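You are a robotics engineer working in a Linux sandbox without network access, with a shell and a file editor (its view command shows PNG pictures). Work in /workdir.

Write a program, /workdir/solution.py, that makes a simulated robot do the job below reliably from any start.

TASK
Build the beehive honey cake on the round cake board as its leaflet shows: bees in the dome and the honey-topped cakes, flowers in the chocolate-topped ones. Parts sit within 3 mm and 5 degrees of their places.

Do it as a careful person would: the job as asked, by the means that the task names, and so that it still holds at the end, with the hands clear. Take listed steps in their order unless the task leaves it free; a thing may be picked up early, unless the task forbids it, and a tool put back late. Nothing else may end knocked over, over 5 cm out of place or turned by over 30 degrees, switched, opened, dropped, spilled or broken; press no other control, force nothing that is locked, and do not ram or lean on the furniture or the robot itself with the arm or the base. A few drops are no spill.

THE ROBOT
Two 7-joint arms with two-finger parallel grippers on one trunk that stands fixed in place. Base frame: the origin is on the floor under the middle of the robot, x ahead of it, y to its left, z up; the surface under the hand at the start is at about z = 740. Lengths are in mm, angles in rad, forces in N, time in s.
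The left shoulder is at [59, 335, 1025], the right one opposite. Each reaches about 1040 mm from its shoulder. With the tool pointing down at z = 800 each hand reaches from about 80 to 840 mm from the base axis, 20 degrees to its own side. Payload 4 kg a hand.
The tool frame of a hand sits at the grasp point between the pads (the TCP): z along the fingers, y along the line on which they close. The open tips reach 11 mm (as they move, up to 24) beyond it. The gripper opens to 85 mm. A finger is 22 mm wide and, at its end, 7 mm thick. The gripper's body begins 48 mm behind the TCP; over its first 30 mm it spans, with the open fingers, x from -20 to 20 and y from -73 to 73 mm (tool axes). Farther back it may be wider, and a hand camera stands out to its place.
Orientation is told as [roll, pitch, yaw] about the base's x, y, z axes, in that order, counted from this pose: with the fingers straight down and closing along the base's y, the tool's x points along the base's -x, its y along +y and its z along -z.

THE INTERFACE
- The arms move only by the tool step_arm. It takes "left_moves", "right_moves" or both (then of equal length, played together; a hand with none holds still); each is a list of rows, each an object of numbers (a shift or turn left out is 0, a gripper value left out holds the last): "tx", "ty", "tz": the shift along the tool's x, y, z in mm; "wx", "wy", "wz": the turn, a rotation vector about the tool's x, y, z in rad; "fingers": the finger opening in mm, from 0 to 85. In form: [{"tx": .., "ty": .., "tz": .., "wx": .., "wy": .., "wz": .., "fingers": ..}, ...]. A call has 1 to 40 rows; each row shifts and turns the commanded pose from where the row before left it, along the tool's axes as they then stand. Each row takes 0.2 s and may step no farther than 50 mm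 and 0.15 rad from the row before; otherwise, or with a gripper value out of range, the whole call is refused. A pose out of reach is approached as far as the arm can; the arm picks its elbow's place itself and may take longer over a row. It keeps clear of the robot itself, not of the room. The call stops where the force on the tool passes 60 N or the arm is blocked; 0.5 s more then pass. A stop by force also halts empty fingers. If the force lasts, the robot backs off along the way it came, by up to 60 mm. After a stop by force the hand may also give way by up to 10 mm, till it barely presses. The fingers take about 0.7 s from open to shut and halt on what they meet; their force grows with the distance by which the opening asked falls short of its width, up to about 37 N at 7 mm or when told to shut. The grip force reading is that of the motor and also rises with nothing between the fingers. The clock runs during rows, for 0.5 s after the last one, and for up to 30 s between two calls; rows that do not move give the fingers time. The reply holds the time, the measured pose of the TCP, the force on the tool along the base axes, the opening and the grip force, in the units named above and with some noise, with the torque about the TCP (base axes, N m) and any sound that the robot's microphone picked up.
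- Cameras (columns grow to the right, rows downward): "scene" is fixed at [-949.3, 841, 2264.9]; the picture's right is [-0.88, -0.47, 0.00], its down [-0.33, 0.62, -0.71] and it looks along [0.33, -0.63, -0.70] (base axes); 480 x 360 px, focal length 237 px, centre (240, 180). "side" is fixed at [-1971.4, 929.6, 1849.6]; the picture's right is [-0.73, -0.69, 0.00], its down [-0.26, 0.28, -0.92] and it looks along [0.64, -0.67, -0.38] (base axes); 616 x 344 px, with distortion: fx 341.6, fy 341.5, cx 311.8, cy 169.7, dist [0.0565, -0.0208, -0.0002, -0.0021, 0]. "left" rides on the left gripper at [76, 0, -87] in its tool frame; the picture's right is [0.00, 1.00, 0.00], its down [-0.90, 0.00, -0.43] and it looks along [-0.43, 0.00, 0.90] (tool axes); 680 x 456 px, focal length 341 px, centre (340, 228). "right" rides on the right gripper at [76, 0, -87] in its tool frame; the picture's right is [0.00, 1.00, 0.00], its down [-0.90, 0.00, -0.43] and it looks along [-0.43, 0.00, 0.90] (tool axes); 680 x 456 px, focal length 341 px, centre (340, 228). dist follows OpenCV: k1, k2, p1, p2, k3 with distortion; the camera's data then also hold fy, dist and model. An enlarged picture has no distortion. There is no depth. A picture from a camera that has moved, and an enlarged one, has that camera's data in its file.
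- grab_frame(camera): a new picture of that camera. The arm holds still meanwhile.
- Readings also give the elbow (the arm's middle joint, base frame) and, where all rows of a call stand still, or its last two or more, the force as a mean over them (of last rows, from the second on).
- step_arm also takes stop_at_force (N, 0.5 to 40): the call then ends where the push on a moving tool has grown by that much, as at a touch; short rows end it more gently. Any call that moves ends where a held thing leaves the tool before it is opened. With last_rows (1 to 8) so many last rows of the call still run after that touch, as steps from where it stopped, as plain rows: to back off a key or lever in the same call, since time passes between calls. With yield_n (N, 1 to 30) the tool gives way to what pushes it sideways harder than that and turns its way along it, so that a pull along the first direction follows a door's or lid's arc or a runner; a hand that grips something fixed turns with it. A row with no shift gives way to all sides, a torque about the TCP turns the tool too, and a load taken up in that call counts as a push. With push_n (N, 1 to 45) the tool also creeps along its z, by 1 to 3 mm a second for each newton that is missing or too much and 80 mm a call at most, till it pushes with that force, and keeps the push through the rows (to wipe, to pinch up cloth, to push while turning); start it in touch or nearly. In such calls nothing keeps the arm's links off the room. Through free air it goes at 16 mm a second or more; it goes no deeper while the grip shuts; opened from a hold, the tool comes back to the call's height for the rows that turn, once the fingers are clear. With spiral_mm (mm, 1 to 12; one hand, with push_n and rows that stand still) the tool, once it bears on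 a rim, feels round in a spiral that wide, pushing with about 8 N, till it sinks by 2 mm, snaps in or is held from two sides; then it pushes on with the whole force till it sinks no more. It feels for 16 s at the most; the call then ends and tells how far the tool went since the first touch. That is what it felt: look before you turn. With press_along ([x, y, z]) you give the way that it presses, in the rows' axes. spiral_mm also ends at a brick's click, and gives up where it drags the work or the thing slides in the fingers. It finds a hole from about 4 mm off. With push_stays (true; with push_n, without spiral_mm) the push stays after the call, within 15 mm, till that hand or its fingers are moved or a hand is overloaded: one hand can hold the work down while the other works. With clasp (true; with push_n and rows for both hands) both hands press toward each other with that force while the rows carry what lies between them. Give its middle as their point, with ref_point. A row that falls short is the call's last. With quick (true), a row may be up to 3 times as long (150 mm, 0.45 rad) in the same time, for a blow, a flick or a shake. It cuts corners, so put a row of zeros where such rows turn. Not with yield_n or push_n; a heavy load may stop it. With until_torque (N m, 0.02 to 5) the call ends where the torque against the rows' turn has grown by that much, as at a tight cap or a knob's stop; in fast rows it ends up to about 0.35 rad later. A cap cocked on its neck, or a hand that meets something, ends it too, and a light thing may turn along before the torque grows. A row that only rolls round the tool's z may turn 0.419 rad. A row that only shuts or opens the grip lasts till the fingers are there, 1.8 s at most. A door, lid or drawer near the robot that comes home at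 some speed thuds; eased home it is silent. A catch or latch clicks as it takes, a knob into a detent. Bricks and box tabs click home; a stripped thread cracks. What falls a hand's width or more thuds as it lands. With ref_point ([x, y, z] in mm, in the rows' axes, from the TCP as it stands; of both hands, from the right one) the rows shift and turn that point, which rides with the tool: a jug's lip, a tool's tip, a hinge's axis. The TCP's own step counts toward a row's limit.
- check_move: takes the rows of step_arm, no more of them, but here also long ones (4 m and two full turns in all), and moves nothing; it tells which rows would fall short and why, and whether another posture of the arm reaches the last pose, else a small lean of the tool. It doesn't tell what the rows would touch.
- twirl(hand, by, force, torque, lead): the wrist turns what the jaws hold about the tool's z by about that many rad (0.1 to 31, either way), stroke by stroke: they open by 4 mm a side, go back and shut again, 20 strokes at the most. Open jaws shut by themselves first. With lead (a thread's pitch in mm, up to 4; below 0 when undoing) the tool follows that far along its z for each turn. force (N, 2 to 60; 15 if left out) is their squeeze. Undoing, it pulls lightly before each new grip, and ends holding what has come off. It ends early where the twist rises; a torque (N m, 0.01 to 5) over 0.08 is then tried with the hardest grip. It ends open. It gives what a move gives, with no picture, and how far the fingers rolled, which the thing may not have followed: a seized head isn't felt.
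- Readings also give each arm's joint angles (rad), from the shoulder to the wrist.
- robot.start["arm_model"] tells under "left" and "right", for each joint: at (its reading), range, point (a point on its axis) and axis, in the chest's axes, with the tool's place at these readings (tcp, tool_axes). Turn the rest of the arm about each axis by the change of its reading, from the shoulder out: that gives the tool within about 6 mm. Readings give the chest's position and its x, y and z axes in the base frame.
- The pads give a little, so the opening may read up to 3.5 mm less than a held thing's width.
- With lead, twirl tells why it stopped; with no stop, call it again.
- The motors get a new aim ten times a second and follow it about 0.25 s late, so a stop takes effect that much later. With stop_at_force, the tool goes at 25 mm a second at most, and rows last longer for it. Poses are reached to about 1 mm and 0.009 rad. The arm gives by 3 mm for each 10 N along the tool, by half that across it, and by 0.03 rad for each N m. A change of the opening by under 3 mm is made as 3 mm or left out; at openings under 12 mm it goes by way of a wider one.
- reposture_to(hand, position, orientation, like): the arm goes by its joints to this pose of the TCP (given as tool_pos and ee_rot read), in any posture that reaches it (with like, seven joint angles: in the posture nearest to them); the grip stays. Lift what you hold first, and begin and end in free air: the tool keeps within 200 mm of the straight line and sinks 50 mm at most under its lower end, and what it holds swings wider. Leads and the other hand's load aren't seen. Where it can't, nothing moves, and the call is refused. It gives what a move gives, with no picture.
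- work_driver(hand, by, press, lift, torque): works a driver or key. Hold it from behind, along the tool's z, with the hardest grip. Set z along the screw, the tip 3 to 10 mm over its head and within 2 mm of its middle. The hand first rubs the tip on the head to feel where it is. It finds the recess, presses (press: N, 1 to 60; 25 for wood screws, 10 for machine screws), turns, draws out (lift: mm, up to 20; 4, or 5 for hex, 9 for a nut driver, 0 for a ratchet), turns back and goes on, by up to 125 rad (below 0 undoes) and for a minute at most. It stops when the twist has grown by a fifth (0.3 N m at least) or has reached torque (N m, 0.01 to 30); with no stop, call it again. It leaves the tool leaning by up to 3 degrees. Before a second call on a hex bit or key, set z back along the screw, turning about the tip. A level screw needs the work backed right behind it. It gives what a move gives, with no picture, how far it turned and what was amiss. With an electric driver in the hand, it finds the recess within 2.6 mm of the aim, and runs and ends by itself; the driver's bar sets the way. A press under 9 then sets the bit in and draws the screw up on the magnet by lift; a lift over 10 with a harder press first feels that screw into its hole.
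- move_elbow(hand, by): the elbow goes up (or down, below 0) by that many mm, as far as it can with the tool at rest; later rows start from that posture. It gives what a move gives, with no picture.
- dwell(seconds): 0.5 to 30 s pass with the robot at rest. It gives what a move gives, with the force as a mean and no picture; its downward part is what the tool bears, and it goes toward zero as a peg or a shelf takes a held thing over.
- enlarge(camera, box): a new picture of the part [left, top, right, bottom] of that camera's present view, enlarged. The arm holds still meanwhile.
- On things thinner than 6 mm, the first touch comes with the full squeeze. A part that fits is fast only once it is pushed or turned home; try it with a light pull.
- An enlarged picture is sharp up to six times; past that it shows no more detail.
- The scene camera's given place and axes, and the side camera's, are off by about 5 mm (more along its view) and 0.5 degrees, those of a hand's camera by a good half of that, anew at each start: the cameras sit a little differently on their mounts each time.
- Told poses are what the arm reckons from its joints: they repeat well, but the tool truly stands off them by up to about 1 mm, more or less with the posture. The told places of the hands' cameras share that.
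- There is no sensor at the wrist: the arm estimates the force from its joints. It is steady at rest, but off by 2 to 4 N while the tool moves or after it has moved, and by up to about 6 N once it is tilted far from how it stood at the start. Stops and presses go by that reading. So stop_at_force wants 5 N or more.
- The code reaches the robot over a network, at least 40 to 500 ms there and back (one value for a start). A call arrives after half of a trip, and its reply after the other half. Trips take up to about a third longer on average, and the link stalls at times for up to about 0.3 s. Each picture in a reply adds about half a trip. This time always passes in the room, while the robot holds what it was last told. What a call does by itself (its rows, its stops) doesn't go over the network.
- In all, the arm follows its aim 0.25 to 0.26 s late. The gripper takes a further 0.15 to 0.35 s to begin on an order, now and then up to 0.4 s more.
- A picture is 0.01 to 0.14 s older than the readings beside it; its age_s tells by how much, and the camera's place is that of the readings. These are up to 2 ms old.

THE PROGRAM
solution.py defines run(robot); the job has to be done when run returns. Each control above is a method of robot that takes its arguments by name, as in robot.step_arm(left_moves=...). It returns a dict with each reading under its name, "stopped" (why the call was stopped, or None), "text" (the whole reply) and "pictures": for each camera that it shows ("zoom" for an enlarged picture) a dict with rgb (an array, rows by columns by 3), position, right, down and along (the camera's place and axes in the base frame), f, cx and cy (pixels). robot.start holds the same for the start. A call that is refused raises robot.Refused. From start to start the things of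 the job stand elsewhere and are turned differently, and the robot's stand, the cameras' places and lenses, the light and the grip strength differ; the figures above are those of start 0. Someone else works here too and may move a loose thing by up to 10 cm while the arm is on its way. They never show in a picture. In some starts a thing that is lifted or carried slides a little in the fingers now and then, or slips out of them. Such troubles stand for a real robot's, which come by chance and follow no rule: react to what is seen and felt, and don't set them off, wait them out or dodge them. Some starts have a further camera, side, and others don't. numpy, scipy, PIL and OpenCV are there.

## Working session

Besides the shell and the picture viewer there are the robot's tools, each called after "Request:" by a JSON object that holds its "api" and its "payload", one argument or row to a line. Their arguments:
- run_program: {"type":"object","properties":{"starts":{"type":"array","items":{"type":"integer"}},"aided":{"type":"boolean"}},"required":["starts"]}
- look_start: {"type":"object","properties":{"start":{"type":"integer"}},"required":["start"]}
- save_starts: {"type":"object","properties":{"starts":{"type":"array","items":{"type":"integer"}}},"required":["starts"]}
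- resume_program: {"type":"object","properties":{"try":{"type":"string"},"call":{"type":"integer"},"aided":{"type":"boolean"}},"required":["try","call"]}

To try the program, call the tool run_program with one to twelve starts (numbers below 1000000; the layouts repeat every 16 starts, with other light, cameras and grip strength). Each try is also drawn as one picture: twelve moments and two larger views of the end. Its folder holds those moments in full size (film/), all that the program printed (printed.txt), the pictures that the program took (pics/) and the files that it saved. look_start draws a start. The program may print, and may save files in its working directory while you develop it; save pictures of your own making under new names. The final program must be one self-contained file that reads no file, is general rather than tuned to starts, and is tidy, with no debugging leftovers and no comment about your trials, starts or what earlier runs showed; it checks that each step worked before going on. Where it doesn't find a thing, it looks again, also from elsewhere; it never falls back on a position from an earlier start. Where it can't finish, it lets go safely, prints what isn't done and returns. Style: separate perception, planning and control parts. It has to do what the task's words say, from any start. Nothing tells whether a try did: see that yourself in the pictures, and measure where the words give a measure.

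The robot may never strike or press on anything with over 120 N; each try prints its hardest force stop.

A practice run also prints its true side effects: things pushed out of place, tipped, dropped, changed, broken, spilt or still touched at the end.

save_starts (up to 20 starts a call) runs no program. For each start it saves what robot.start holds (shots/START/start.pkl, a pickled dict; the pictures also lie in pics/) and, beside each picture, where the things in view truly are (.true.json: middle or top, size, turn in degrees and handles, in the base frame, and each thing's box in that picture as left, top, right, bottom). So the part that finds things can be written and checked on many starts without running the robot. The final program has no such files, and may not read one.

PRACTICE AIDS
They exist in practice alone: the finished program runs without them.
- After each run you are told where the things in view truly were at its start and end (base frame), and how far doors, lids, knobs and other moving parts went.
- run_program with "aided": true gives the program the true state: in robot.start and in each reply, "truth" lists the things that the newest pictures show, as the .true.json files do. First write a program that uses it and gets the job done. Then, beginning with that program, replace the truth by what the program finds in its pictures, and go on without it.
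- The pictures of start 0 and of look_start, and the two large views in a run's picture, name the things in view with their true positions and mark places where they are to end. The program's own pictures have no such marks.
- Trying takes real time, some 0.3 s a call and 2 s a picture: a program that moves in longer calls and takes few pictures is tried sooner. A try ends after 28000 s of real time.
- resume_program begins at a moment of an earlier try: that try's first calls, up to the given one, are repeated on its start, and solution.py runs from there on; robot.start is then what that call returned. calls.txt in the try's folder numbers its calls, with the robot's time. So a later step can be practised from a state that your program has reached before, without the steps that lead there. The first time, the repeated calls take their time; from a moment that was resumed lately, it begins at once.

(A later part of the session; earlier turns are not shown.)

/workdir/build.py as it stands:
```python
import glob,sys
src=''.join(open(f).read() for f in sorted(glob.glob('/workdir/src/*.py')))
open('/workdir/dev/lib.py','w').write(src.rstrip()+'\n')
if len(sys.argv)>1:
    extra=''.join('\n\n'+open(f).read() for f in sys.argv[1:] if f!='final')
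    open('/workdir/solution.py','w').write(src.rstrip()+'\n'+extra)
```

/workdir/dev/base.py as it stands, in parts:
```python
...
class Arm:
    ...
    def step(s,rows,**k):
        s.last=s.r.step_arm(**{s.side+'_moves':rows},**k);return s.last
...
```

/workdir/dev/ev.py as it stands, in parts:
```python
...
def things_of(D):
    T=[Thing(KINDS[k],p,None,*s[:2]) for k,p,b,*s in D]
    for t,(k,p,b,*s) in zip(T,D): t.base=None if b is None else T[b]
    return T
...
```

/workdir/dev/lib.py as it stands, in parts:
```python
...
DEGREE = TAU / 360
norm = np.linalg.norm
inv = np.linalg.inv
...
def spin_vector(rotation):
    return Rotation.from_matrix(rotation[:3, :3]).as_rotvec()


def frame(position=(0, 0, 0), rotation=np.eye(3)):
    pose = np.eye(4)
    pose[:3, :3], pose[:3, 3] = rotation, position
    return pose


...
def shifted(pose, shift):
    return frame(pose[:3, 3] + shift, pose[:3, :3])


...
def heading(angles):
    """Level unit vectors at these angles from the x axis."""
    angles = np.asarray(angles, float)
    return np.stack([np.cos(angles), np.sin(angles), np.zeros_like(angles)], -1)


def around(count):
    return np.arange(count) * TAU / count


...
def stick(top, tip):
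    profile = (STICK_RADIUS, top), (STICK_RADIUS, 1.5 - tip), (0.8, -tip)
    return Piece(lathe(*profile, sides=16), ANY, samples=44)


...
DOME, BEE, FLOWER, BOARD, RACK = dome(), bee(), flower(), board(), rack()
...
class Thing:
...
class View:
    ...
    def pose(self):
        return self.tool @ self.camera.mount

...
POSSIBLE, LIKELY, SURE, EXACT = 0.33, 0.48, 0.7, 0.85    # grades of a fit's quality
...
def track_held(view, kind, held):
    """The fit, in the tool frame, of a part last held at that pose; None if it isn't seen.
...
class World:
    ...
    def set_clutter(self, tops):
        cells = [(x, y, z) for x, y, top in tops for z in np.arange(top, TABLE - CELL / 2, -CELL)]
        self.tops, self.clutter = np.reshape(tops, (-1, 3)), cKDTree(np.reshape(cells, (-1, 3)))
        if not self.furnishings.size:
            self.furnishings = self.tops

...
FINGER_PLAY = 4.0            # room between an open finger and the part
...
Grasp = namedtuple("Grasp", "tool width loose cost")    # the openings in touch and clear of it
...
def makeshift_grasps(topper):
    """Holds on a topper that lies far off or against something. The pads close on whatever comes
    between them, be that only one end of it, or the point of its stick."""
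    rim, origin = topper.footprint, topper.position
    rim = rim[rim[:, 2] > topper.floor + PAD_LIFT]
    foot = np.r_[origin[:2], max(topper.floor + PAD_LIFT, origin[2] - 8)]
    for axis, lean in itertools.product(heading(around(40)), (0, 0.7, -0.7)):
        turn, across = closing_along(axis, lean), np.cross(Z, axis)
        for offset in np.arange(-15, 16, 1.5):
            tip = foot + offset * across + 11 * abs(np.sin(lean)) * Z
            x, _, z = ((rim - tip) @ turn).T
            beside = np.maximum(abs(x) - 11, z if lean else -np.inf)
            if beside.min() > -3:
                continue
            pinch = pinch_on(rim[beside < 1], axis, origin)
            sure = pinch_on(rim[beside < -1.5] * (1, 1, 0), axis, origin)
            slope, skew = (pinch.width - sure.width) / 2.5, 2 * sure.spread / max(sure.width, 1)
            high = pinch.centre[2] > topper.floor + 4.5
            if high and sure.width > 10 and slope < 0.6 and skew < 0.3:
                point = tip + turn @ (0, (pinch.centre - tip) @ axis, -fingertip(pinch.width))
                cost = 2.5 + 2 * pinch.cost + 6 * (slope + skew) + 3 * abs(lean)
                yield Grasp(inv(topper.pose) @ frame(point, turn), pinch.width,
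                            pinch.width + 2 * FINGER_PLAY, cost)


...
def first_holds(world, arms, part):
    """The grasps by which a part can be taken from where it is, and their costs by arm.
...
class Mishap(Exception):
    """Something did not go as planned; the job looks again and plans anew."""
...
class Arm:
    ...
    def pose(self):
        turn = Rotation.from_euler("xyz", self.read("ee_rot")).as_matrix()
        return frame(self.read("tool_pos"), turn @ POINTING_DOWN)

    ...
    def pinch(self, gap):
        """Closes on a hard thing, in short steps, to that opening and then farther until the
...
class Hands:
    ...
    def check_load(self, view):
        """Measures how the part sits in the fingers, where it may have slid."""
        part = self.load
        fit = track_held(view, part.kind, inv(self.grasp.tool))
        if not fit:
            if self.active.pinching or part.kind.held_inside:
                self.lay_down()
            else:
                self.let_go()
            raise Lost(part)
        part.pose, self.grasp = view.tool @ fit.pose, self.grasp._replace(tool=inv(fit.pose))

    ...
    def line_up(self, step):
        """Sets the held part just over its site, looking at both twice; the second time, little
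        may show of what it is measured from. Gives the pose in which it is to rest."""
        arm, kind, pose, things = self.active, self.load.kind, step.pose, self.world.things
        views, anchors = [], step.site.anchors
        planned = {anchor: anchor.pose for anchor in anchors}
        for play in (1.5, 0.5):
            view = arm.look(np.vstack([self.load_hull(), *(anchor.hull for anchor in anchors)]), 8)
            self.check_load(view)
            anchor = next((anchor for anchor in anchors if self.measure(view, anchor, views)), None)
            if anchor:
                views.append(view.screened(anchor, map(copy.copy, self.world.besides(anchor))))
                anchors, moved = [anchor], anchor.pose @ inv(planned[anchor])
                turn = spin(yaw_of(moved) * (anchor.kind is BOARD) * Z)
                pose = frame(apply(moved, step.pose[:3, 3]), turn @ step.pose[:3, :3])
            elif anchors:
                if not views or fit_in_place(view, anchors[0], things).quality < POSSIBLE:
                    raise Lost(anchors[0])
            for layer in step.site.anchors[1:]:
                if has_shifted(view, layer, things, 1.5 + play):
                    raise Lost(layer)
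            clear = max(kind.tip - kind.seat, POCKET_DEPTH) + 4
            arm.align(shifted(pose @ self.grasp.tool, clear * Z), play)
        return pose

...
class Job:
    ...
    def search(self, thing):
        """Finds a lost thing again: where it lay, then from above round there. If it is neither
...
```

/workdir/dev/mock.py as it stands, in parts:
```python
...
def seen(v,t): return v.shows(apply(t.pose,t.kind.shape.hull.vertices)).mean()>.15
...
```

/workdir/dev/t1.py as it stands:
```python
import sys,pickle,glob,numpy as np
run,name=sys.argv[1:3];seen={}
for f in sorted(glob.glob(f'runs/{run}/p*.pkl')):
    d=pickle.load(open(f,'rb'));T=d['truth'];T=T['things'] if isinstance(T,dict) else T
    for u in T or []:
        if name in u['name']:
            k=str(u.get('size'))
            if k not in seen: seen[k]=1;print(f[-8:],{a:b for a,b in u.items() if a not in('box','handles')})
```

```bash
cd /workdir && grep -E "TEST|PLAN|MISHAP|STUDY|LAID|FILL|gap asked" runs/069_start608/log.txt | sed -E 's/sugar //; s/  +/ /g' | cut -c1-170
```

```text
 985 c2 PLAN flower [ 618. -426. 768.] 0s right cost 1.4 w22.2 lean 26 az -77 cam^ > goal lean 30 az 73 cam^
1000 c9 gap asked 21.8 is 22.3 force 1.9
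1007 c11 TEST drop at [708. -46. 864.]
1008 c12 gap asked 31.3 is 31.3 force 0.1
1009 c13 gap asked 22.3 is 22.1 force 0.1
1013 c16 gap asked 30.2 is 29.9 force 0.0
1013 c16 MISHAP the flower isn't where it was
1023 c22 STUDY p6 3s flo [692. -42. 754.] [691.82 -48.43 748.49] yaw -38.1 tilt 72.1 q 0.81 seen 0.96 
1023 c22 PLAN flower [692. -48. 748.] 2s right cost 4.1 w22.2 lean 48 az 89 cam^ > goal lean 24 az 74 camv
1039 c28 gap asked 21.9 is 22.8 force 1.2
1044 c30 TEST drop at [700. -36. 856.]
1046 c31 gap asked 31.8 is 31.3 force 0.2
1047 c32 gap asked 22.8 is 22.3 force 0.2
1054 c35 gap asked 30.2 is 30.4 force 0.1
1054 c35 MISHAP the flower isn't where it was
1065 c41 STUDY p12 3s flo [728. -49. 754.] [732.12 -49.17 746.3 ] yaw -8.6 tilt 83.8 q 0.64 seen 0.99 
1065 c41 PLAN flower [732. -49. 746.] 5s right cost 8.2 w20.8 lean 15 az -11 cam^ > table lean 15 az 101 cam^
1075 c42 gap asked 28.8 is 30.4 force 0.1
1084 c49 gap asked 20.5 is 20.7 force 0.8
1099 c56 gap asked 28.8 is 28.8 force 0.0
1101 c58 PLAN flower [462. 121. 751.] 0s right cost 2.3 w22.2 lean 15 az -49 camv > goal lean 57 az 74 cam^
1105 c60 gap asked 30.2 is 28.8 force 0.1
1112 c65 gap asked 21.9 is 22.3 force 1.8
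1128 c74 gap asked 30.2 is 29.9 force 0.0
1130 c76 FILL 17 flower True
1130 c76 PLAN flower [481. 39. 768.] 0s left cost 0.4 w22.2 lean 0 az -72 cam- > goal lean 3 az 73 cam-
1144 c80 gap asked 30.2 is 29.9 force 0.1
1153 c87 gap asked 21.8 is 22.8 force 1.2
1158 c89 TEST drop at [516. 70. 906.]
1159 c90 gap asked 31.8 is 32.4 force 0.2
1160 c91 gap asked 22.8 is 23.2 force 0.1
1170 c96 gap asked 30.2 is 30.4 force 0.1
1170 c96 MISHAP the flower isn't where it was
1187 c105 STUDY p31 3s flo [733. 45. 812.] [732.48 51.09 802.15] yaw -16.4 tilt 3.7 q 0.62 seen 0.38 
1205 c111 MISHAP there is no place to look from
1211 c113 PLAN flower [467. -96. 768.] 0s left cost 0.5 w22.2 lean 0 az -52 cam- > goal lean 4 az -26 cam^
1220 c119 gap asked 21.8 is 22.8 force 1.0
1226 c121 TEST drop at [650. 187. 906.]
1227 c122 gap asked 31.8 is 32.4 force 0.1
1228 c123 gap asked 22.8 is 22.3 force 0.0
1232 c126 gap asked 30.2 is 30.4 force 0.1
1232 c126 MISHAP the flower isn't where it was
1244 c132 STUDY p41 0s flo [648. 191. 798.] [650.77 185.42 802.16] yaw 57.4 tilt 0.2 q 0.98 seen 0.99 
1244 c132 FILL 18 flower True
1253 c135 gap asked 0.0 is 0.0 force 32.6
1296 c169 gap asked 0.0 is 0.0 force 30.5
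1332 c201 PLAN flower [439. -44. 750.] 0s left cost 2.5 w22.8 lean 26 az -131 camv > goal lean 44 az 25 cam^
1349 c203 gap asked 30.8 is 30.8 force 0.1
1357 c209 gap asked 22.5 is 22.8 force 0.4
1359 c210 gap asked 22.2 is 22.8 force 0.7
1361 c211 gap asked 21.9 is 22.8 force 0.8
1365 c213 TEST drop at [500. -3. 846.]
1366 c214 gap asked 31.8 is 31.5 force 0.1
1368 c215 gap asked 22.8 is 22.3 force 0.0
1372 c218 gap asked 30.8 is 30.4 force 0.0
1372 c218 MISHAP the flower isn't where it was
1392 c228 STUDY p81 2s flo [449. 73. 754.] [441.31 72.08 748.58] yaw -6.3 tilt 72.3 q 0.93 seen 0.99 
1392 c228 PLAN flower [441. 72. 749.] 0s right cost 2.9 w22.2 lean 35 az -25 camv > goal lean 37 az 73 cam^
1406 c231 gap asked 30.2 is 29.9 force 0.1
1413 c236 gap asked 21.8 is 22.8 force 1.2
1417 c238 TEST drop at [475. 62. 833.]
1418 c239 gap asked 31.8 is 32.4 force 0.1
1420 c240 gap asked 22.8 is 23.2 force 0.2
1425 c243 gap asked 30.2 is 30.4 force 0.1
1425 c243 MISHAP the flower isn't where it was
1433 c249 STUDY p87 2s flo [528. 23. 754.] [524.12 26.4 749.24] yaw 0.6 tilt 72.2 q 0.92 seen 0.99 
1433 c249 PLAN flower [524. 26. 749.] 3s right cost 11.0 w16.0 lean 0 az 18 cam- > table lean 0 az 40 cam-
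1439 c250 gap asked 24.0 is 24.4 force 0.1
1450 c256 gap asked 15.6 is 16.1 force 1.1
1454 c259 gap asked 24.0 is 24.4 force 0.0
1454 c259 MISHAP the flower isn't where it was
1463 c265 STUDY p93 2s flo [529. 23. 754.] [525.13 27.73 749.54] yaw -8.6 tilt 72.5 q 0.89 seen 0.99 
1463 c265 PLAN flower [525. 28. 750.] 3s right cost 12.8 w16.0 lean 0 az -171 cam- > table lean 0 az 54 cam-
1477 c271 gap asked 15.7 is 16.1 force 2.1
1481 c274 gap asked 24.0 is 24.4 force 0.1
1481 c274 MISHAP the flower isn't where it was
1492 c280 STUDY p99 2s flo [529. 23. 754.] [526.86 28.49 749.53] yaw -18.6 tilt 72.2 q 0.91 seen 0.99 
1492 c280 PLAN flower [527. 28. 750.] 3s right cost 12.2 w16.1 lean 0 az -0 cam- > table lean 0 az 22 cam-
1508 c286 gap asked 15.7 is 16.1 force 1.7
1512 c289 gap asked 24.1 is 24.4 force 0.0
1512 c289 MISHAP the flower isn't where it was
1521 c295 STUDY p105 2s flo [529. 23. 754.] [528.05 28.83 749.6 ] yaw 43.9 tilt 71.8 q 0.89 seen 0.99 
1521 c295 PLAN flower [528. 29. 750.] 3s right cost 13.3 w16.2 lean 0 az -9 cam- > table lean 0 az 36 cam-
1539 c301 gap asked 15.8 is 12.0 force 21.5
1540 c302 MISHAP stopped in row 1 (right hand): the held thing left the tool
1544 c305 gap asked 24.2 is 23.9 force 0.0
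1544 c305 MISHAP the flower isn't where it was
1553 c311 STUDY p111 3s flo [531. 22. 754.] [530.59 27.23 749.47] yaw 32.3 tilt 71.0 q 0.71 seen 0.99 
1553 c311 PLAN flower [531. 27. 749.] 4s right cost 12.2 w21.5 lean 0 az 65 cam- > table lean 0 az 20 cam-
1564 c313 gap asked 29.5 is 29.9 force 0.1
1571 c318 gap asked 21.2 is 21.2 force 0.0
1573 c319 gap asked 20.9 is 21.2 force 0.0
1575 c320 gap asked 20.6 is 21.2 force 0.0
1576 c321 gap asked 20.3 is 20.7 force 0.9
1587 c328 gap asked 29.5 is 29.2 force 0.0
1590 c330 PLAN flower [479. 1. 751.] 0s right cost 2.3 w22.2 lean 15 az -137 camv > goal lean 57 az -34 cam^
1599 c336 gap asked 21.8 is 22.8 force 0.7
1601 c337 gap asked 21.5 is 22.3 force 1.8
1614 c345 gap asked 30.2 is 29.9 force 0.0
1616 c347 FILL 19 flower True
```

```bash
cd /workdir && export OMP_NUM_THREADS=1; grep -E "TEST|PLAN|MISHAP|STUDY|LAID|FILL" runs/071_start613/log.txt | sed -E 's/sugar //; s/  +/ /g; s/ lean / l/g; s/ az / a/g' | cut -c1-130; cat dev/ev.py | head -60
```

```text
 927 c2 PLAN flower [ 713. -381. 768.] 0s right cost 1.4 w22.2 l35 a-85 cam^ > goal l36 a73 cam^
 950 c13 TEST drop at [ 715. -214. 849.]
 958 c18 MISHAP the flower isn't where it was
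 979 c27 MISHAP there is no place to look from
1001 c36 STUDY p11 2s flo [ 686. -325. 754.] [ 685.25 -326.59 748.65] yaw 38.2 tilt 72.3 q 0.94 seen 0.99 
1001 c36 PLAN flower [ 685. -327. 749.] 0s right cost 2.2 w22.2 l15 a-124 camv > goal l57 a73 cam^
1021 c45 TEST drop at [ 702. -100. 844.]
1028 c50 MISHAP the flower isn't where it was
1036 c56 STUDY p17 2s flo [713. 16. 754.] [716.64 10.85 741.87] yaw 134.9 tilt 180.0 q 0.97 seen 0.99 
1036 c56 PLAN flower [717. 11. 742.] 8s left cost 9.2 w22.2 l55 a36 cam^ > table l28 a104 camv
1084 c75 PLAN flower [463. -13. 751.] 0s right cost 3.6 w22.3 l42 a-76 camv > goal l51 a72 cam^
1098 c81 MISHAP it lies otherwise than it seemed
1100 c82 PLAN flower [461. -6. 751.] 0s right cost 2.8 w22.2 l42 a-74 camv > goal l31 a74 cam^
1127 c101 FILL 17 flower True
1127 c101 PLAN flower [ 847. -140. 768.] 0s right cost 2.7 w22.2 l35 a6 cam^ > goal l38 a3 cam^
1142 c109 TEST drop at [761. 8. 947.]
1150 c114 MISHAP the flower isn't where it was
1160 c120 STUDY p36 2s flo [ 763. -111. 754.] [ 767.67 -125.32 742.05] yaw -131.6 tilt 179.8 q 0.99 seen 0.99 
1160 c120 PLAN flower [ 768. -125. 742.] 6s right cost 8.1 w22.2 l55 a80 cam^ > table l28 a-78 camv
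1205 c142 PLAN flower [ 439. -129. 751.] 0s right cost 2.9 w22.2 l35 a100 camv > goal l53 a1 cam^
1224 c151 TEST drop at [416. 30. 862.]
1232 c156 MISHAP the flower isn't where it was
1240 c162 STUDY p47 2s flo [500. -7. 754.] [506.4 -22.44 742.7 ] yaw 18.1 tilt 179.7 q 0.99 seen 0.99 
1240 c162 PLAN flower [506. -22. 743.] 6s right cost 12.3 w22.2 l0 a-0 cam- > table l0 a-0 cam-
1281 c182 PLAN flower [642. -40. 744.] 7s right cost 8.5 w22.2 l55 a107 cam^ > table l28 a130 camv
1323 c202 PLAN flower [ 446. -149. 751.] 2s right cost 3.7 w22.3 l35 a-49 camv > goal l54 a-1 cam^
1333 c206 MISHAP it lies otherwise than it seemed
1335 c207 PLAN flower [ 443. -145. 751.] 0s right cost 3.8 w22.2 l42 a-48 camv > goal l30 a1 cam^
1362 c225 FILL 18 flower True
1362 c225 PLAN flower [ 599. -260. 768.] 0s right cost 0.5 w22.2 l0 a14 cam- > goal l1 a1 cam-
1383 c235 TEST drop at [569. 75. 867.]
1388 c240 MISHAP the flower isn't where it was
1400 c246 STUDY p71 2s flo [567. 77. 772.] [568.69 75.45 793.87] yaw -15.6 tilt 0.9 q 0.98 seen 0.99 
1400 c246 PLAN flower [569. 75. 794.] 0s left cost 1.7 w22.9 l15 a-88 cam^ > goal l15 a58 cam^
1429 c259 TEST drop at [566. 104. 871.]
1436 c264 MISHAP the flower isn't where it was
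1453 c270 STUDY p78 3s flo [592. 122. 794.] [592.38 122.93 789.67] yaw -33.8 tilt 142.8 q 0.97 seen 0.99 
1453 c270 PLAN flower [592. 123. 790.] 5s left cost 19.9 w22.7 l48 a35 cam^ > table l48 a-145 cam^
1471 c275 MISHAP stopped in row 12 (left hand): the force on the tool changed by as much as was asked
1473 c276 PLAN flower [593. 123. 790.] 4s left cost 20.4 w22.7 l55 a35 cam^ > table l55 a35 cam^
1502 c293 MISHAP the flower isn't where it was
1510 c297 STUDY p87 2s flo [ 440. -140. 748.] [ 445.58 -136.59 741.83] yaw 152.2 tilt 179.9 q 0.98 seen 0.99 
1510 c297 PLAN flower [ 446. -137. 742.] 5s right cost 9.5 w22.2 l48 a-66 cam^ > table l35 a-66 camv
1550 c315 PLAN flower [ 434. -126. 751.] 0s right cost 3.3 w22.3 l26 a115 camv > goal l63 a-33 cam^
1559 c319 MISHAP it lies otherwise than it seemed
1561 c320 PLAN flower [ 436. -130. 751.] 0s right cost 2.4 w22.2 l35 a116 camv > goal l37 a-35 cam^
1589 c341 FILL 19 flower True
1620 c367 STUDY p118 0s wide laye [643. 159. 792.] [643.04 159.3 792. ] yaw -13.8 tilt 0.0 q 1.00 seen 0.50 
1627 c371 STUDY p120 0s medium la [643. 159. 808.] [643.22 158.95 808. ] yaw -13.8 tilt 0.0 q 0.94 seen 0.50 
1627 c371 PLAN bee [642. 158. 884.] 0s left cost 0.4 w22.9 l0 a1 cam- > goal l45 a23 cam^
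1662 c390 MISHAP the bee isn't where it was
1673 c394 STUDY p127 9s bee [640. -40. 757.] [628.43 -45.25 745.91] yaw -84.9 tilt 89.9 q 0.96 seen 0.99 
1673 c394 PLAN dome [642. 158. 856.] 1s left cost 0.1 w40.0 l0 a-14 cam- > goal l0 a-37 cam-
1695 c402 MISHAP stopped in row 1 (left hand): the held thing left the tool
1713 c416 PLAN solid layer [642. 158. 840.] 1s left cost 0.1 w58.0 l0 a-14 cam- > goal l0 a-38 cam-
1743 c437 PLAN narrow layer [642. 158. 824.] 1s left cost 0.1 w74.0 l0 a-14 cam- > goal l0 a-68 cam-
1770 c455 PLAN medium layer [643. 159. 808.] 1s left cost 0.6 w17.0 l0 a-14 cam- > goal l0 a-0 cam-
1795 c472 PLAN wide layer [643. 159. 792.] 0s left cost 0.0 w26.4 l0 a-14 cam- > goal l0 a-14 cam-
1817 c489 FILL 2 wide layer True
1817 c489 PLAN medium layer [440. 280. 740.] 0s left cost 0.6 w17.0 l0 a-15 cam- > goal l0 a-14 cam-
1842 c506 FILL 3 medium layer True
1842 c506 PLAN narrow layer [ 420. -220. 740.] 0s left cost 0.1 w74.0 l0 a-52 cam- > goal l0 a-14 cam-
1854 c514 MISHAP stopped in row 1 (left hand): the held thing left the tool
1870 c525 FILL 4 narrow layer True
1870 c525 PLAN solid layer [440. 20. 740.] 0s left cost 0.1 w58.0 l0 a-38 cam- > goal l0 a-14 cam-
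1896 c543 FILL 5 solid layer True
1896 c543 PLAN dome [ 440. -100. 740.] 0s left cost 0.0 w40.0 l0 a-53 cam- > goal l0 a-14 cam-
1933 c569 FILL 6 dome True
1933 c569 PLAN bee [628. -45. 746.] 1s None
1938 c570 PLAN bee [628. -45. 746.] 1s None
1938 c570 PLAN bee [719. 203. 798.] 0s left cost 0.5 w22.9 l0 a3 cam- > goal l1 a1 cam-
1960 c582 TEST drop at [719. 203. 903.]
1966 c587 MISHAP the bee isn't where it was
1979 c595 STUDY p182 0s bee [720. 201. 798.] [718.62 202.34 798. ] yaw -81.7 tilt 1.1 q 0.94 seen 0.99 
1979 c595 PLAN bee [719. 202. 798.] 0s left cost 1.6 w13.7 l15 a-82 cam^ > goal l15 a-85 cam^
1994 c605 TEST drop at [718. 202. 888.]
2001 c610 MISHAP the bee isn't where it was
2014 c618 STUDY p189 0s bee [720. 201. 798.] [718.11 202.68 798. ] yaw -80.1 tilt 2.3 q 0.93 seen 0.99 
2014 c618 PLAN bee [718. 203. 798.] 0s left cost 1.7 w13.7 l0 a100 cam- > goal l2 a91 cam-
2041 c635 FILL 13 bee True
2041 c635 PLAN bee [628. -45. 746.] 2s left cost 8.7 w22.5 l42 a16 camv > hold l48 a-79 cam^
2066 c645 TEST drop at [704. 189. 927.]
2073 c650 MISHAP the bee isn't where it was
2087 c656 STUDY p201 17s bee [728. 149. 772.] [727.24 149.39 772.3 ] yaw 59.3 tilt 89.8 q 0.91 seen 0.99 
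2087 c656 PLAN bee [727. 149. 772.] 2s left cost 18.6 w21.7 l0 a32 cam- > table l0 a-58 cam-
2143 c677 PLAN bee [460. 0. 747.] 2s left cost 8.9 w22.5 l48 a71 cam^ > hold l42 a-79 camv
2161 c685 TEST drop at [478. 11. 976.]
2170 c690 MISHAP the bee isn't where it was
2186 c700 FILL 14 bee False
2301 c775 STUDY p248 17s bee [ 432. -499. 748.] NONE 
2301 c775 FILL 14 bee False
2426 c847 STUDY p282 16s bee [ 411. -478. 748.] NONE 
2426 c847 FILL 14 bee False
2517 c912 PLAN bee [ 353. -480. 764.] 1s left cost 8.5 w22.0 l35 a-78 cam^ > hold l39 a-81 cam^
2540 c915 MISHAP the bee isn't where it was
2555 c921 STUDY p317 17s bee [ 353. -480. 764.] NONE 
2588 c927 STUDY p320 18s bee [ 421. -475. 748.] NONE 
2617 c931 STUDY p322 18s bee [ 452. -494. 748.] NONE 
2652 c939 STUDY p326 18s bee [ 435. -463. 748.] NONE 
2684 c945 STUDY p329 17s bee [ 462. -488. 748.] NONE 
2704 c947 FILL 14 bee False
2814 c1020 STUDY p364 16s bee [ 434. -500. 748.] NONE 
2814 c1020 FILL 14 bee False
2937 c1091 STUDY p398 14s bee [ 408. -480. 748.] NONE 
2937 c1091 FILL 14 bee False
3056 c1162 STUDY p432 15s bee [ 415. -477. 748.] NONE 
3056 c1162 FILL 14 bee False
# python3 -m dev.ev RUN cols pics... : draw the recorded fits on the recorded pictures
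from dev.v import *
def events(run): return pickle.load(open(f'runs/{run}/events.pkl','rb'))
def things_of(D):
    T=[Thing(KINDS[k],p,None,*s[:2]) for k,p,b,*s in D]
    for t,(k,p,b,*s) in zip(T,D): t.base=None if b is None else T[b]
    return T
if __name__=='__main__':
    run=sys.argv[1];R=Run(run);E=events(run);c=int(sys.argv[2]);ims=[]
    for a in sys.argv[3:]:
        a=list(map(int,a.split('-')))
        for i in range(a[0],a[-1]+1):
            v=R[i];it=[]
            for e in E:
                if e['pic']!=i or os.environ.get('RAW'): continue
                if e['ev']=='track' and e['i'] is not None: k,p=e['things'][e['i']][:2];it.append((KINDS[k].shape,e['fit'][0] if e['fit'] else p,'%.2f'%e['fit'][1] if e['fit'] else 'NONE'))
                if e['ev']=='held': it.append(((k:=KINDS[e['kind']]).shape.pinched(inv(e['held']),1 if k.tip or k.held_inside else v.gap/2/k.radius),v.tool@(e['held'] if e['fit'] is None else e['fit']),'NONE' if e['fit'] is None else ''))
            ims.append(draw(v,it))
    montage(ims,'view/a.png',cols=c,w=min(680,1360//c))
```

```bash
cd /workdir && export OMP_NUM_THREADS=1; awk '$1>=1425 && $1<=1590' runs/069_start608/log.txt | grep -E "p[0-9]+ |lowered" | sed -E 's/sugar //; s/  +/ /g' | cut -c1-130; python3 -m dev.ev 069_start608 5 86-93 107-116; cp view/a.png view/b.png; python3 -m dev.ev 070_start610 3 4-6
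```

```text
1433 c249 p87 flo NONE 
1433 c249 p88 flo NONE 
1433 c249 STUDY p87 2s flo [528. 23. 754.] [524.12 26.4 749.24] yaw 0.6 tilt 72.2 q 0.92 seen 0.99 
1444 c252 p89 flo [524.32 26.46 749.24] yaw 1.2 tilt 73.8 q 0.88 seen 0.99 d [0.2 0.1 0. ] 
1446 c254 p90 flo [524.46 26.47 749.24] yaw 1.9 tilt 73.8 q 0.86 seen 0.99 d [0.1 0. 0. ] 
1449 c255 lowered off [-0.2 -0.4 -0.5] F [-0.9 -0.8 0.5] gap 24.4 grip 0.0
1452 c258 p91 held None NONE 
1463 c265 p93 flo NONE 
1463 c265 p94 flo NONE 
1463 c265 STUDY p93 2s flo [529. 23. 754.] [525.13 27.73 749.54] yaw -8.6 tilt 72.5 q 0.89 seen 0.99 
1470 c267 p95 flo [525.33 27.47 749.54] yaw -9.0 tilt 72.3 q 0.90 seen 0.93 d [ 0.2 -0.3 0. ] 
1473 c269 p96 flo [525.4 27.44 749.54] yaw -8.9 tilt 72.3 q 0.89 seen 0.93 d [ 0.1 -0. 0. ] 
1476 c270 lowered off [-0.1 0.3 0.3] F [0.2 0. 0.5] gap 24.4 grip 0.0
1479 c273 p97 held None NONE 
1492 c280 p99 flo NONE 
1492 c280 p100 flo NONE 
1492 c280 STUDY p99 2s flo [529. 23. 754.] [526.86 28.49 749.53] yaw -18.6 tilt 72.2 q 0.91 seen 0.99 
1502 c282 p101 flo [526.94 28.21 749.53] yaw -18.4 tilt 73.6 q 0.88 seen 0.99 d [ 0.1 -0.3 0. ] 
1504 c284 p102 flo [526.96 28.3 749.53] yaw -18.0 tilt 73.3 q 0.87 seen 0.99 d [0. 0.1 0. ] 
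1507 c285 lowered off [0.1 0.1 0.1] F [ 0.8 -0.4 1.5] gap 24.4 grip 0.1
1510 c288 p103 held None NONE 
1521 c295 p105 flo NONE 
1521 c295 p106 flo NONE 
1521 c295 STUDY p105 2s flo [529. 23. 754.] [528.05 28.83 749.6 ] yaw 43.9 tilt 71.8 q 0.89 seen 0.99 
1532 c297 p107 flo [527.93 28.63 749.6 ] yaw 44.9 tilt 73.5 q 0.90 seen 0.99 d [-0.1 -0.2 0. ] 
1534 c299 p108 flo [527.87 28.72 749.6 ] yaw 45.8 tilt 73.3 q 0.86 seen 0.99 d [-0.1 0.1 0. ] 
1537 c300 lowered off [ 0.5 -0.3 -0. ] F [-0.6 -0.6 2. ] gap 24.4 grip 0.0
1542 c304 p109 held None NONE 
1553 c311 p111 flo NONE 
1553 c311 p112 flo NONE 
1553 c311 STUDY p111 3s flo [531. 22. 754.] [530.59 27.23 749.47] yaw 32.3 tilt 71.0 q 0.71 seen 0.99 
1564 c314 p113 flo [530.76 27.25 749.47] yaw 32.4 tilt 70.8 q 0.73 seen 0.95 d [0.2 0. 0. ] 
1566 c316 p114 flo [530.62 27.08 749.47] yaw 32.2 tilt 70.3 q 0.73 seen 0.96 d [-0.1 -0.2 0. ] 
1570 c317 lowered off [0.2 0.8 0.1] F [0.1 0.4 1.2] gap 29.9 grip 0.0
1581 c324 p115 held q 0.88 d [ 0.3 -0. 0.3] turn [-0.2 -0.2 0.1] 
1583 c326 p116 held q 0.88 d [-0.1 -0. 0.2] turn [-0.1 0. -0. ] 
1586 c327 lowered off [-0.3 0.4 0.6] F [-0.6 -0.7 0.4] gap 20.7 grip 0.8
1590 c330 p117 flo [479.01 1.18 750.65] yaw -11.4 tilt 72.0 q 0.79 seen 0.99 d [-1. 1.2 0. ] 
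```

View /workdir/view/b.png

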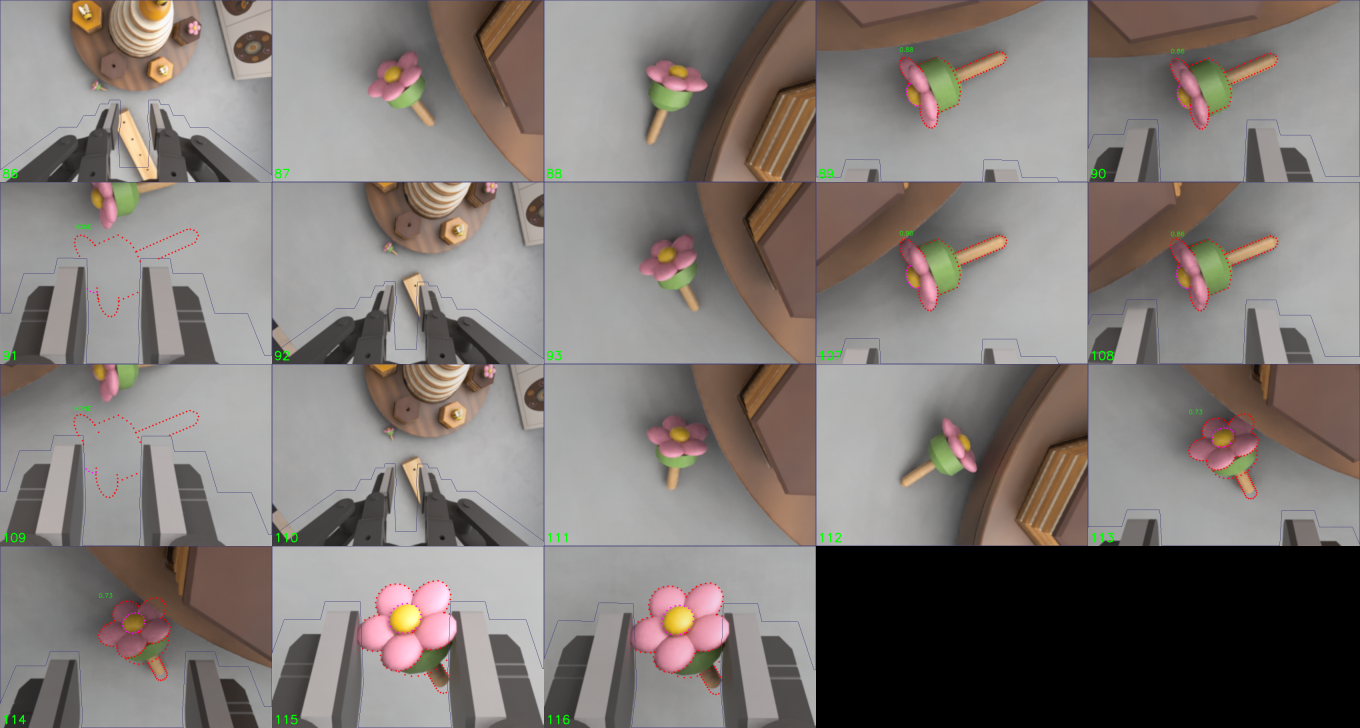

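View /workdir/view/a.png

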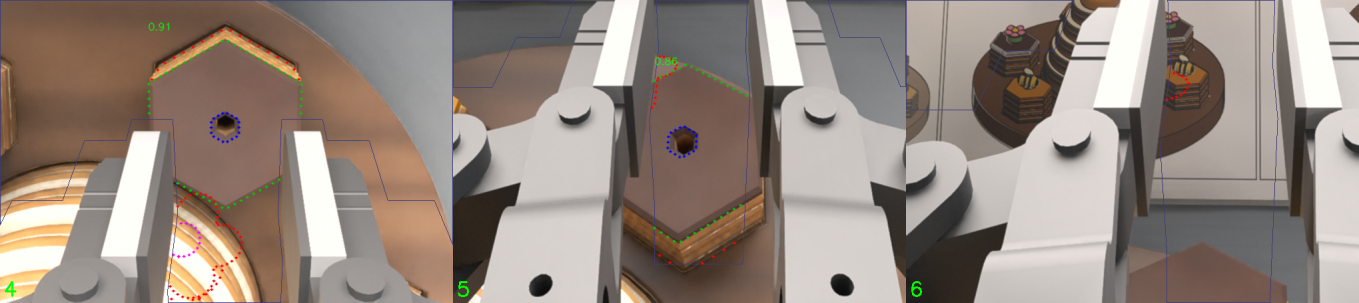

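```bash
cd /workdir && export OMP_NUM_THREADS=1; grep -n "LIKELY\b.*=\|SURE.*= \|EXACT.*= " src/20_vision.py | head -3; python3 - <<'E'
import glob,re,numpy as np
rows=[];grips=[]
for f in sorted(glob.glob('runs/0[3-7]*/log.txt')):
    kind=None;held=False
    for l in open(f):
        m=re.search(r'PLAN (sugar \w+|\S+)',l)
        if m: kind=m.group(1)
        m=re.search(r'p(\d+) held q ([\d.]+) d \[(.*?)\] turn \[(.*?)\]',l)
        if m:
            t=np.array(m.group(4).split(),float);d=np.array(m.group(3).split(),float);rows.append((f[5:17],m.group(1),kind,float(m.group(2)),np.linalg.norm(d),np.linalg.norm(t)));held=True
        m=re.search(r'lowered off.*gap ([\d.]+) grip ([\d.]+)',l)
        if m:
            if held and kind.startswith('sugar'): grips.append((float(m.group(2)),f[5:17],l[:10]))
            held=False
        if 'PLAN' in l: held=False
T=[r for r in rows if r[2].startswith('sugar')];C=[r for r in rows if not r[2].startswith('sugar')]
print(len(T),len(C),'topper q',np.percentile([r[3] for r in T],[0.2,1,5,50]),'turn',np.percentile([r[5] for r in T],[50,90,97,99]),'cake turn',np.percentile([r[5] for r in C],[50,90,97,99]))
print([ (r[0][:3]+r[0][-3:],r[1],r[2][6:9],r[3],round(r[4]),round(r[5])) for r in T if r[5]>9 or r[3]<.7][-50:])
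print([ (r[0][:3]+r[0][-3:],r[1],r[2][:4],r[3],round(r[4]),round(r[5])) for r in C if r[5]>9][-30:])
print(len(grips),sorted(grips)[:14])
E
```

```text
Traceback (most recent call last):
  File "<stdin>", line 13, in <module>
AttributeError: 'NoneType' object has no attribute 'startswith'
```

```bash
cd /workdir && export OMP_NUM_THREADS=1; grep -n "LIKELY" src/2[05]*.py | head -3; cat > dev/heldstat.py <<'E'
import glob,re,numpy as np
rows=[];grips=[]
for f in sorted(glob.glob('runs/0[3-9]*/log.txt')):
    kind='?';held=False
    for l in open(f):
        m=re.search(r'PLAN (sugar \w+|\S+)',l)
        if m: kind=m.group(1)
        m=re.search(r'p(\d+) held q ([\d.]+) d \[(.*?)\] turn \[(.*?)\]',l)
        if m:
            t=np.array(m.group(4).split(),float);d=np.array(m.group(3).split(),float);rows.append((f[5:17],m.group(1),kind,float(m.group(2)),np.linalg.norm(d),np.linalg.norm(t)));held=True
        m=re.search(r'lowered off.*gap ([\d.]+) grip ([\d.]+)',l)
        if m:
            if held and kind.startswith('sugar'): grips.append((float(m.group(2)),f[5:8]+f[14:17],l[:4]))
            held=False
        if 'PLAN' in l: held=False
T=[r for r in rows if r[2].startswith('sugar')];C=[r for r in rows if not r[2].startswith('sugar')]
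print(len(T),len(C),'topper q',np.percentile([r[3] for r in T],[0.2,1,5,50]),'turn',np.percentile([r[5] for r in T],[50,90,97,99]),'cake turn',np.percentile([r[5] for r in C],[50,90,97,99]))
s=lambda r:'%s p%s %s q%.2f d%.0f t%.0f'%(r[0][:3]+r[0][-3:],r[1],r[2][-4:],*r[3:])
print('; '.join([s(r) for r in T if r[5]>9 or r[3]<.7][-50:]))
print('; '.join([s(r) for r in C if r[5]>9][-30:]))
print(len(grips),sorted(grips)[:14])
E
python3 dev/heldstat.py
```

```text
src/25_detect.py:1:POSSIBLE, LIKELY, SURE, EXACT = 0.33, 0.48, 0.7, 0.85    # grades of a fit's quality
src/25_detect.py:96:    if fit.quality < LIKELY - 0.1 or fit.seen < 0.5:
src/25_detect.py:131:        if quality > LIKELY and fits_among(thing, [*known, *found]):
1364 1452 topper q [0.51726 0.7663  0.84    0.93   ] turn [0.41231056 1.49698993 3.1538029  9.45263765] cake turn [0.24494897 1.20374351 2.32466979 4.20643215]
066501 p32  bee q0.90 d1 t40; 066501 p130  bee q0.93 d2 t18; 066501 p181  bee q0.90 d4 t11; 066501 p211  bee q0.87 d4 t24; 069608 p16 ower q0.92 d1 t15; 069608 p27 ower q0.50 d0 t9; 070610 p4 ower q0.51 d12 t55; 070610 p5 ower q0.60 d9 t69; 070610 p14 ower q0.60 d11 t74; 070610 p15 ower q0.54 d11 t44; 070610 p124 ower q0.91 d3 t10; 070610 p129 ower q0.62 d7 t46; 070610 p130 ower q0.52 d0 t3; 070610 p131 ower q0.50 d2 t12; 070610 p183 ower q0.78 d1 t67; 071613 p84 ower q0.99 d3 t23
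033212 p74 rrow q0.64 d11 t22; 033213 p146 pped q0.53 d13 t12; 033213 p147 pped q0.95 d13 t11; 03647/ p225 pped q0.97 d11 t23; 03647/ p260 pped q0.99 d9 t19
602 [(0.0, '033209', '1123'), (0.0, '065501', ' 899'), (0.0, '066501', ' 851'), (0.0, '066501', '2426'), (0.0, '070610', '1615'), (0.1, '03296/', ' 774'), (0.1, '065501', ' 786'), (0.1, '066501', ' 840'), (0.1, '066501', ' 950'), (0.1, '070610', '2442'), (0.2, '032110', ' 777'), (0.2, '03298/', ' 863'), (0.2, '037233', '1272'), (0.2, '037234', '1108')]
```

```bash
cd /workdir && export OMP_NUM_THREADS=1; cat > /tmp/e3.py <<'E'
from dev.sub import *
sub('44','''        """Measures how the part sits in the fingers, where it may have slid."""
        part = self.load
        fit = track_held(view, part.kind, inv(self.grasp.tool))
        if not fit:
            if self.active.pinching or part.kind.held_inside:''','''        """Measures how the part sits in the fingers, where it may have slid. A topper that is
        not felt has to be plainly seen."""
        part, felt = self.load, self.active.pinching
        fit = track_held(view, part.kind, inv(self.grasp.tool))
        if not fit or part.kind.tip and not felt and fit.quality < SURE:
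            if felt or part.kind.held_inside:''')
sub('44','''        views, anchors = [], step.site.anchors
        planned = {anchor: anchor.pose for anchor in anchors}
''','''        views, anchors, hold = [], step.site.anchors, self.grasp.tool
        planned = {anchor: anchor.pose for anchor in anchors}
''')
sub('44','''            self.check_load(view)
            anchor = next(''','''            self.check_load(view)
            if norm(spin_vector(inv(hold) @ self.grasp.tool)) > 10 * DEGREE:
                raise Mishap("it has turned in the fingers")
            anchor = next(''')
E
PYTHONPATH=. python3 /tmp/e3.py && python3 build.py && cat > /tmp/t.py <<'E'
from dev.ev import *
S=pickle.load(open('runs/069_start608/ck249.pkl','rb'))
class Robot:
    start=pickle.load(open('shots/0/start.pkl','rb'))
    def grab_frame(s,camera): return dict(pictures=s.start['pictures'])
j=Job(Robot());T=j.world.things=things_of(S['things']);j.world.set_clutter(S['cells'][np.unique(S['cells'][:,:2],axis=0,return_index=True)[1]])
t=min([t for t in T if t.kind is FLOWER],key=lambda t:norm(t.position-(524,26,749)))
G,C=first_holds(j.world,j.hands.arms,t);print(len(G))
for g,c in list(zip(G,C.min(0)))[:60:3]:
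    ax=g.tool[:3,1];print('w%.1f cost %.1f eff %.1f ang %.0f lean %.0f'%(g.width,g.cost,c,np.degrees(np.arcsin(abs(ax[2]))),np.degrees(np.arccos(-(t.pose@g.tool)[2,2].round(5)))))
from collections import Counter
for k in (FLOWER,BEE):
  t=Thing(k,shifted([r for r in k.rests if r[2,2]<.8][0],(500,0,740)))
  M=list(makeshift_grasps(t));print(k.name,len(M),sorted(Counter((round(g.width/2)*2,int(np.degrees(np.arcsin(abs(g.tool[2,1])))/15)*15) for g in M).items()))
E
PYTHONPATH=. python3 /tmp/t.py
```

```text
Traceback (most recent call last):
  File "/tmp/t.py", line 1, in <module>
    from dev.ev import *
  File "/workdir/dev/ev.py", line 2, in <module>
    from dev.v import *
  File "/workdir/dev/v.py", line 2, in <module>
    from dev.lib import *
  File "/workdir/dev/lib.py", line 16, in <module>
    import cv2
ModuleNotFoundError: No module named 'cv2'
```

```bash
cd /workdir && export OMP_NUM_THREADS=1; cp /tmp/t.py dev/t1.py; python3 -m dev.t1
```

```text
82
w16.0 cost 5.4 eff 0.1 ang 65 lean 0
w15.8 cost 7.5 eff 0.2 ang 58 lean 0
w15.9 cost 6.8 eff 1.0 ang 70 lean 40
w15.9 cost 7.1 eff 1.0 ang 70 lean 40
w15.9 cost 7.6 eff 0.7 ang 65 lean 0
w16.0 cost 6.8 eff 1.6 ang 65 lean 40
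w16.4 cost 8.4 eff 0.2 ang 58 lean 0
w20.7 cost 7.1 eff 2.2 ang 42 lean 0
w16.0 cost 8.5 eff 1.1 ang 65 lean 40
w20.7 cost 6.8 eff 3.0 ang 42 lean 0
w20.0 cost 9.1 eff 1.0 ang 50 lean 0
w20.7 cost 6.8 eff 3.8 ang 42 lean 0
w14.7 cost 11.0 eff 0.0 ang 70 lean 0
w31.1 cost 11.0 eff 0.1 ang 72 lean 0
w14.7 cost 11.0 eff 0.3 ang 70 lean 0
w20.7 cost 6.9 eff 4.6 ang 42 lean 0
w15.7 cost 11.6 eff 0.2 ang 72 lean 0
w16.6 cost 11.2 eff 1.1 ang 72 lean 40
w17.3 cost 11.9 eff 1.9 ang 65 lean 40
w30.8 cost 12.8 eff 1.3 ang 58 lean 0
sugar flower 700 [((16, 0), 2), ((16, 45), 60), ((16, 60), 56), ((18, 0), 28), ((18, 15), 4), ((18, 30), 8), ((18, 45), 4), ((18, 60), 8), ((22, 0), 162), ((22, 15), 212), ((22, 30), 124), ((30, 45), 32)]
sugar bee 1074 [((10, 0), 4), ((12, 0), 10), ((12, 15), 6), ((16, 60), 34), ((16, 75), 10), ((18, 30), 12), ((18, 45), 66), ((18, 60), 6), ((18, 90), 4), ((20, 15), 6), ((20, 30), 30), ((20, 45), 2), ((20, 60), 8), ((22, 0), 178), ((22, 15), 242), ((22, 30), 56), ((22, 45), 66), ((22, 60), 2), ((26, 45), 2), ((28, 45), 16), ((30, 60), 22), ((32, 60), 40), ((32, 75), 2), ((34, 60), 80), ((34, 75), 112), ((34, 90), 58)]
```

```bash
cd /workdir && export OMP_NUM_THREADS=1; cat > /tmp/e4.py <<'E'
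from dev.sub import *
sub('34','''    between them, be that only one end of it, or the point of its stick."""
''','''    between them, be that only one end of it; so they start a little wide. A flower is not taken
    end on, as it would twist out."""
''')
sub('34','''    for axis, lean in itertools.product(heading(around(40)), (0, 0.7, -0.7)):
''','''    axes = [axis for axis in heading(around(40))
            if topper.kind is not FLOWER or abs(axis @ topper.pose[:3, 2]) < 0.7]
    for axis, lean in itertools.product(axes, (0, 0.7, -0.7)):
''')
sub('34','''                yield Grasp(inv(topper.pose) @ frame(point, turn), pinch.width,
                            pinch.width + 2 * FINGER_PLAY, cost)''','''                yield Grasp(inv(topper.pose) @ frame(point, turn), pinch.width + 1,
                            pinch.width + 2 * FINGER_PLAY, cost)''')
E
PYTHONPATH=. python3 /tmp/e4.py && python3 build.py && awk 'length>100' src/*.py; python3 -m dev.t1 | head -8; (timeout 400 python3 -m dev.y7 067_start610 3 24 table > /tmp/a.txt 2>&1 & timeout 400 python3 -m dev.y7 067_start612 4 24 board > /tmp/b.txt 2>&1; wait; cat /tmp/a.txt /tmp/b.txt)
```

```text
16
w20.9 cost 2.7 eff 4.3 ang 40 lean 0
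w21.7 cost 6.8 eff 3.0 ang 42 lean 0
w21.7 cost 6.8 eff 3.8 ang 42 lean 0
w21.7 cost 6.9 eff 4.6 ang 42 lean 0
w19.7 cost 11.2 eff 3.9 ang 42 lean 40
w19.7 cost 11.3 eff 5.2 ang 42 lean 40
sugar flower 540 [((16, 0), 2), ((18, 0), 26), ((18, 15), 4), ((18, 30), 8), ((20, 0), 2), ((22, 15), 204), ((22, 30), 108), ((24, 0), 162), ((24, 15), 8), ((24, 30), 16)]
[('head', 'direct', 13), ('side', 'direct', 11)]
flower side r 70 az -73 FAIL None 2s
[('head', 'dig1', 4), ('head', 'direct', 3), ('lean', 'dig1', 4), ('lean', 'direct', 5), ('side', 'FAIL', 1), ('side', 'dig1', 2), ('side', 'direct', 5)]
```

```bash
cd /workdir && cp -r src bak/src_o && python3 build.py final && cp solution.py bak/solution_o.py && python3 -m pyflakes solution.py 2>&1 | head; tail -12 solution.py
```

```text
python3.13: No module named pyflakes
            self.hands.park()
        undone = Counter(place.kind.name for place in self.open_places())
        if undone:
            print("Not in place:", ", ".join(f"{count} x {name}" for name, count in undone.items()))


def run(robot):
    job = Job(robot)
    try:
        job.build()
    finally:
        job.finish()
```

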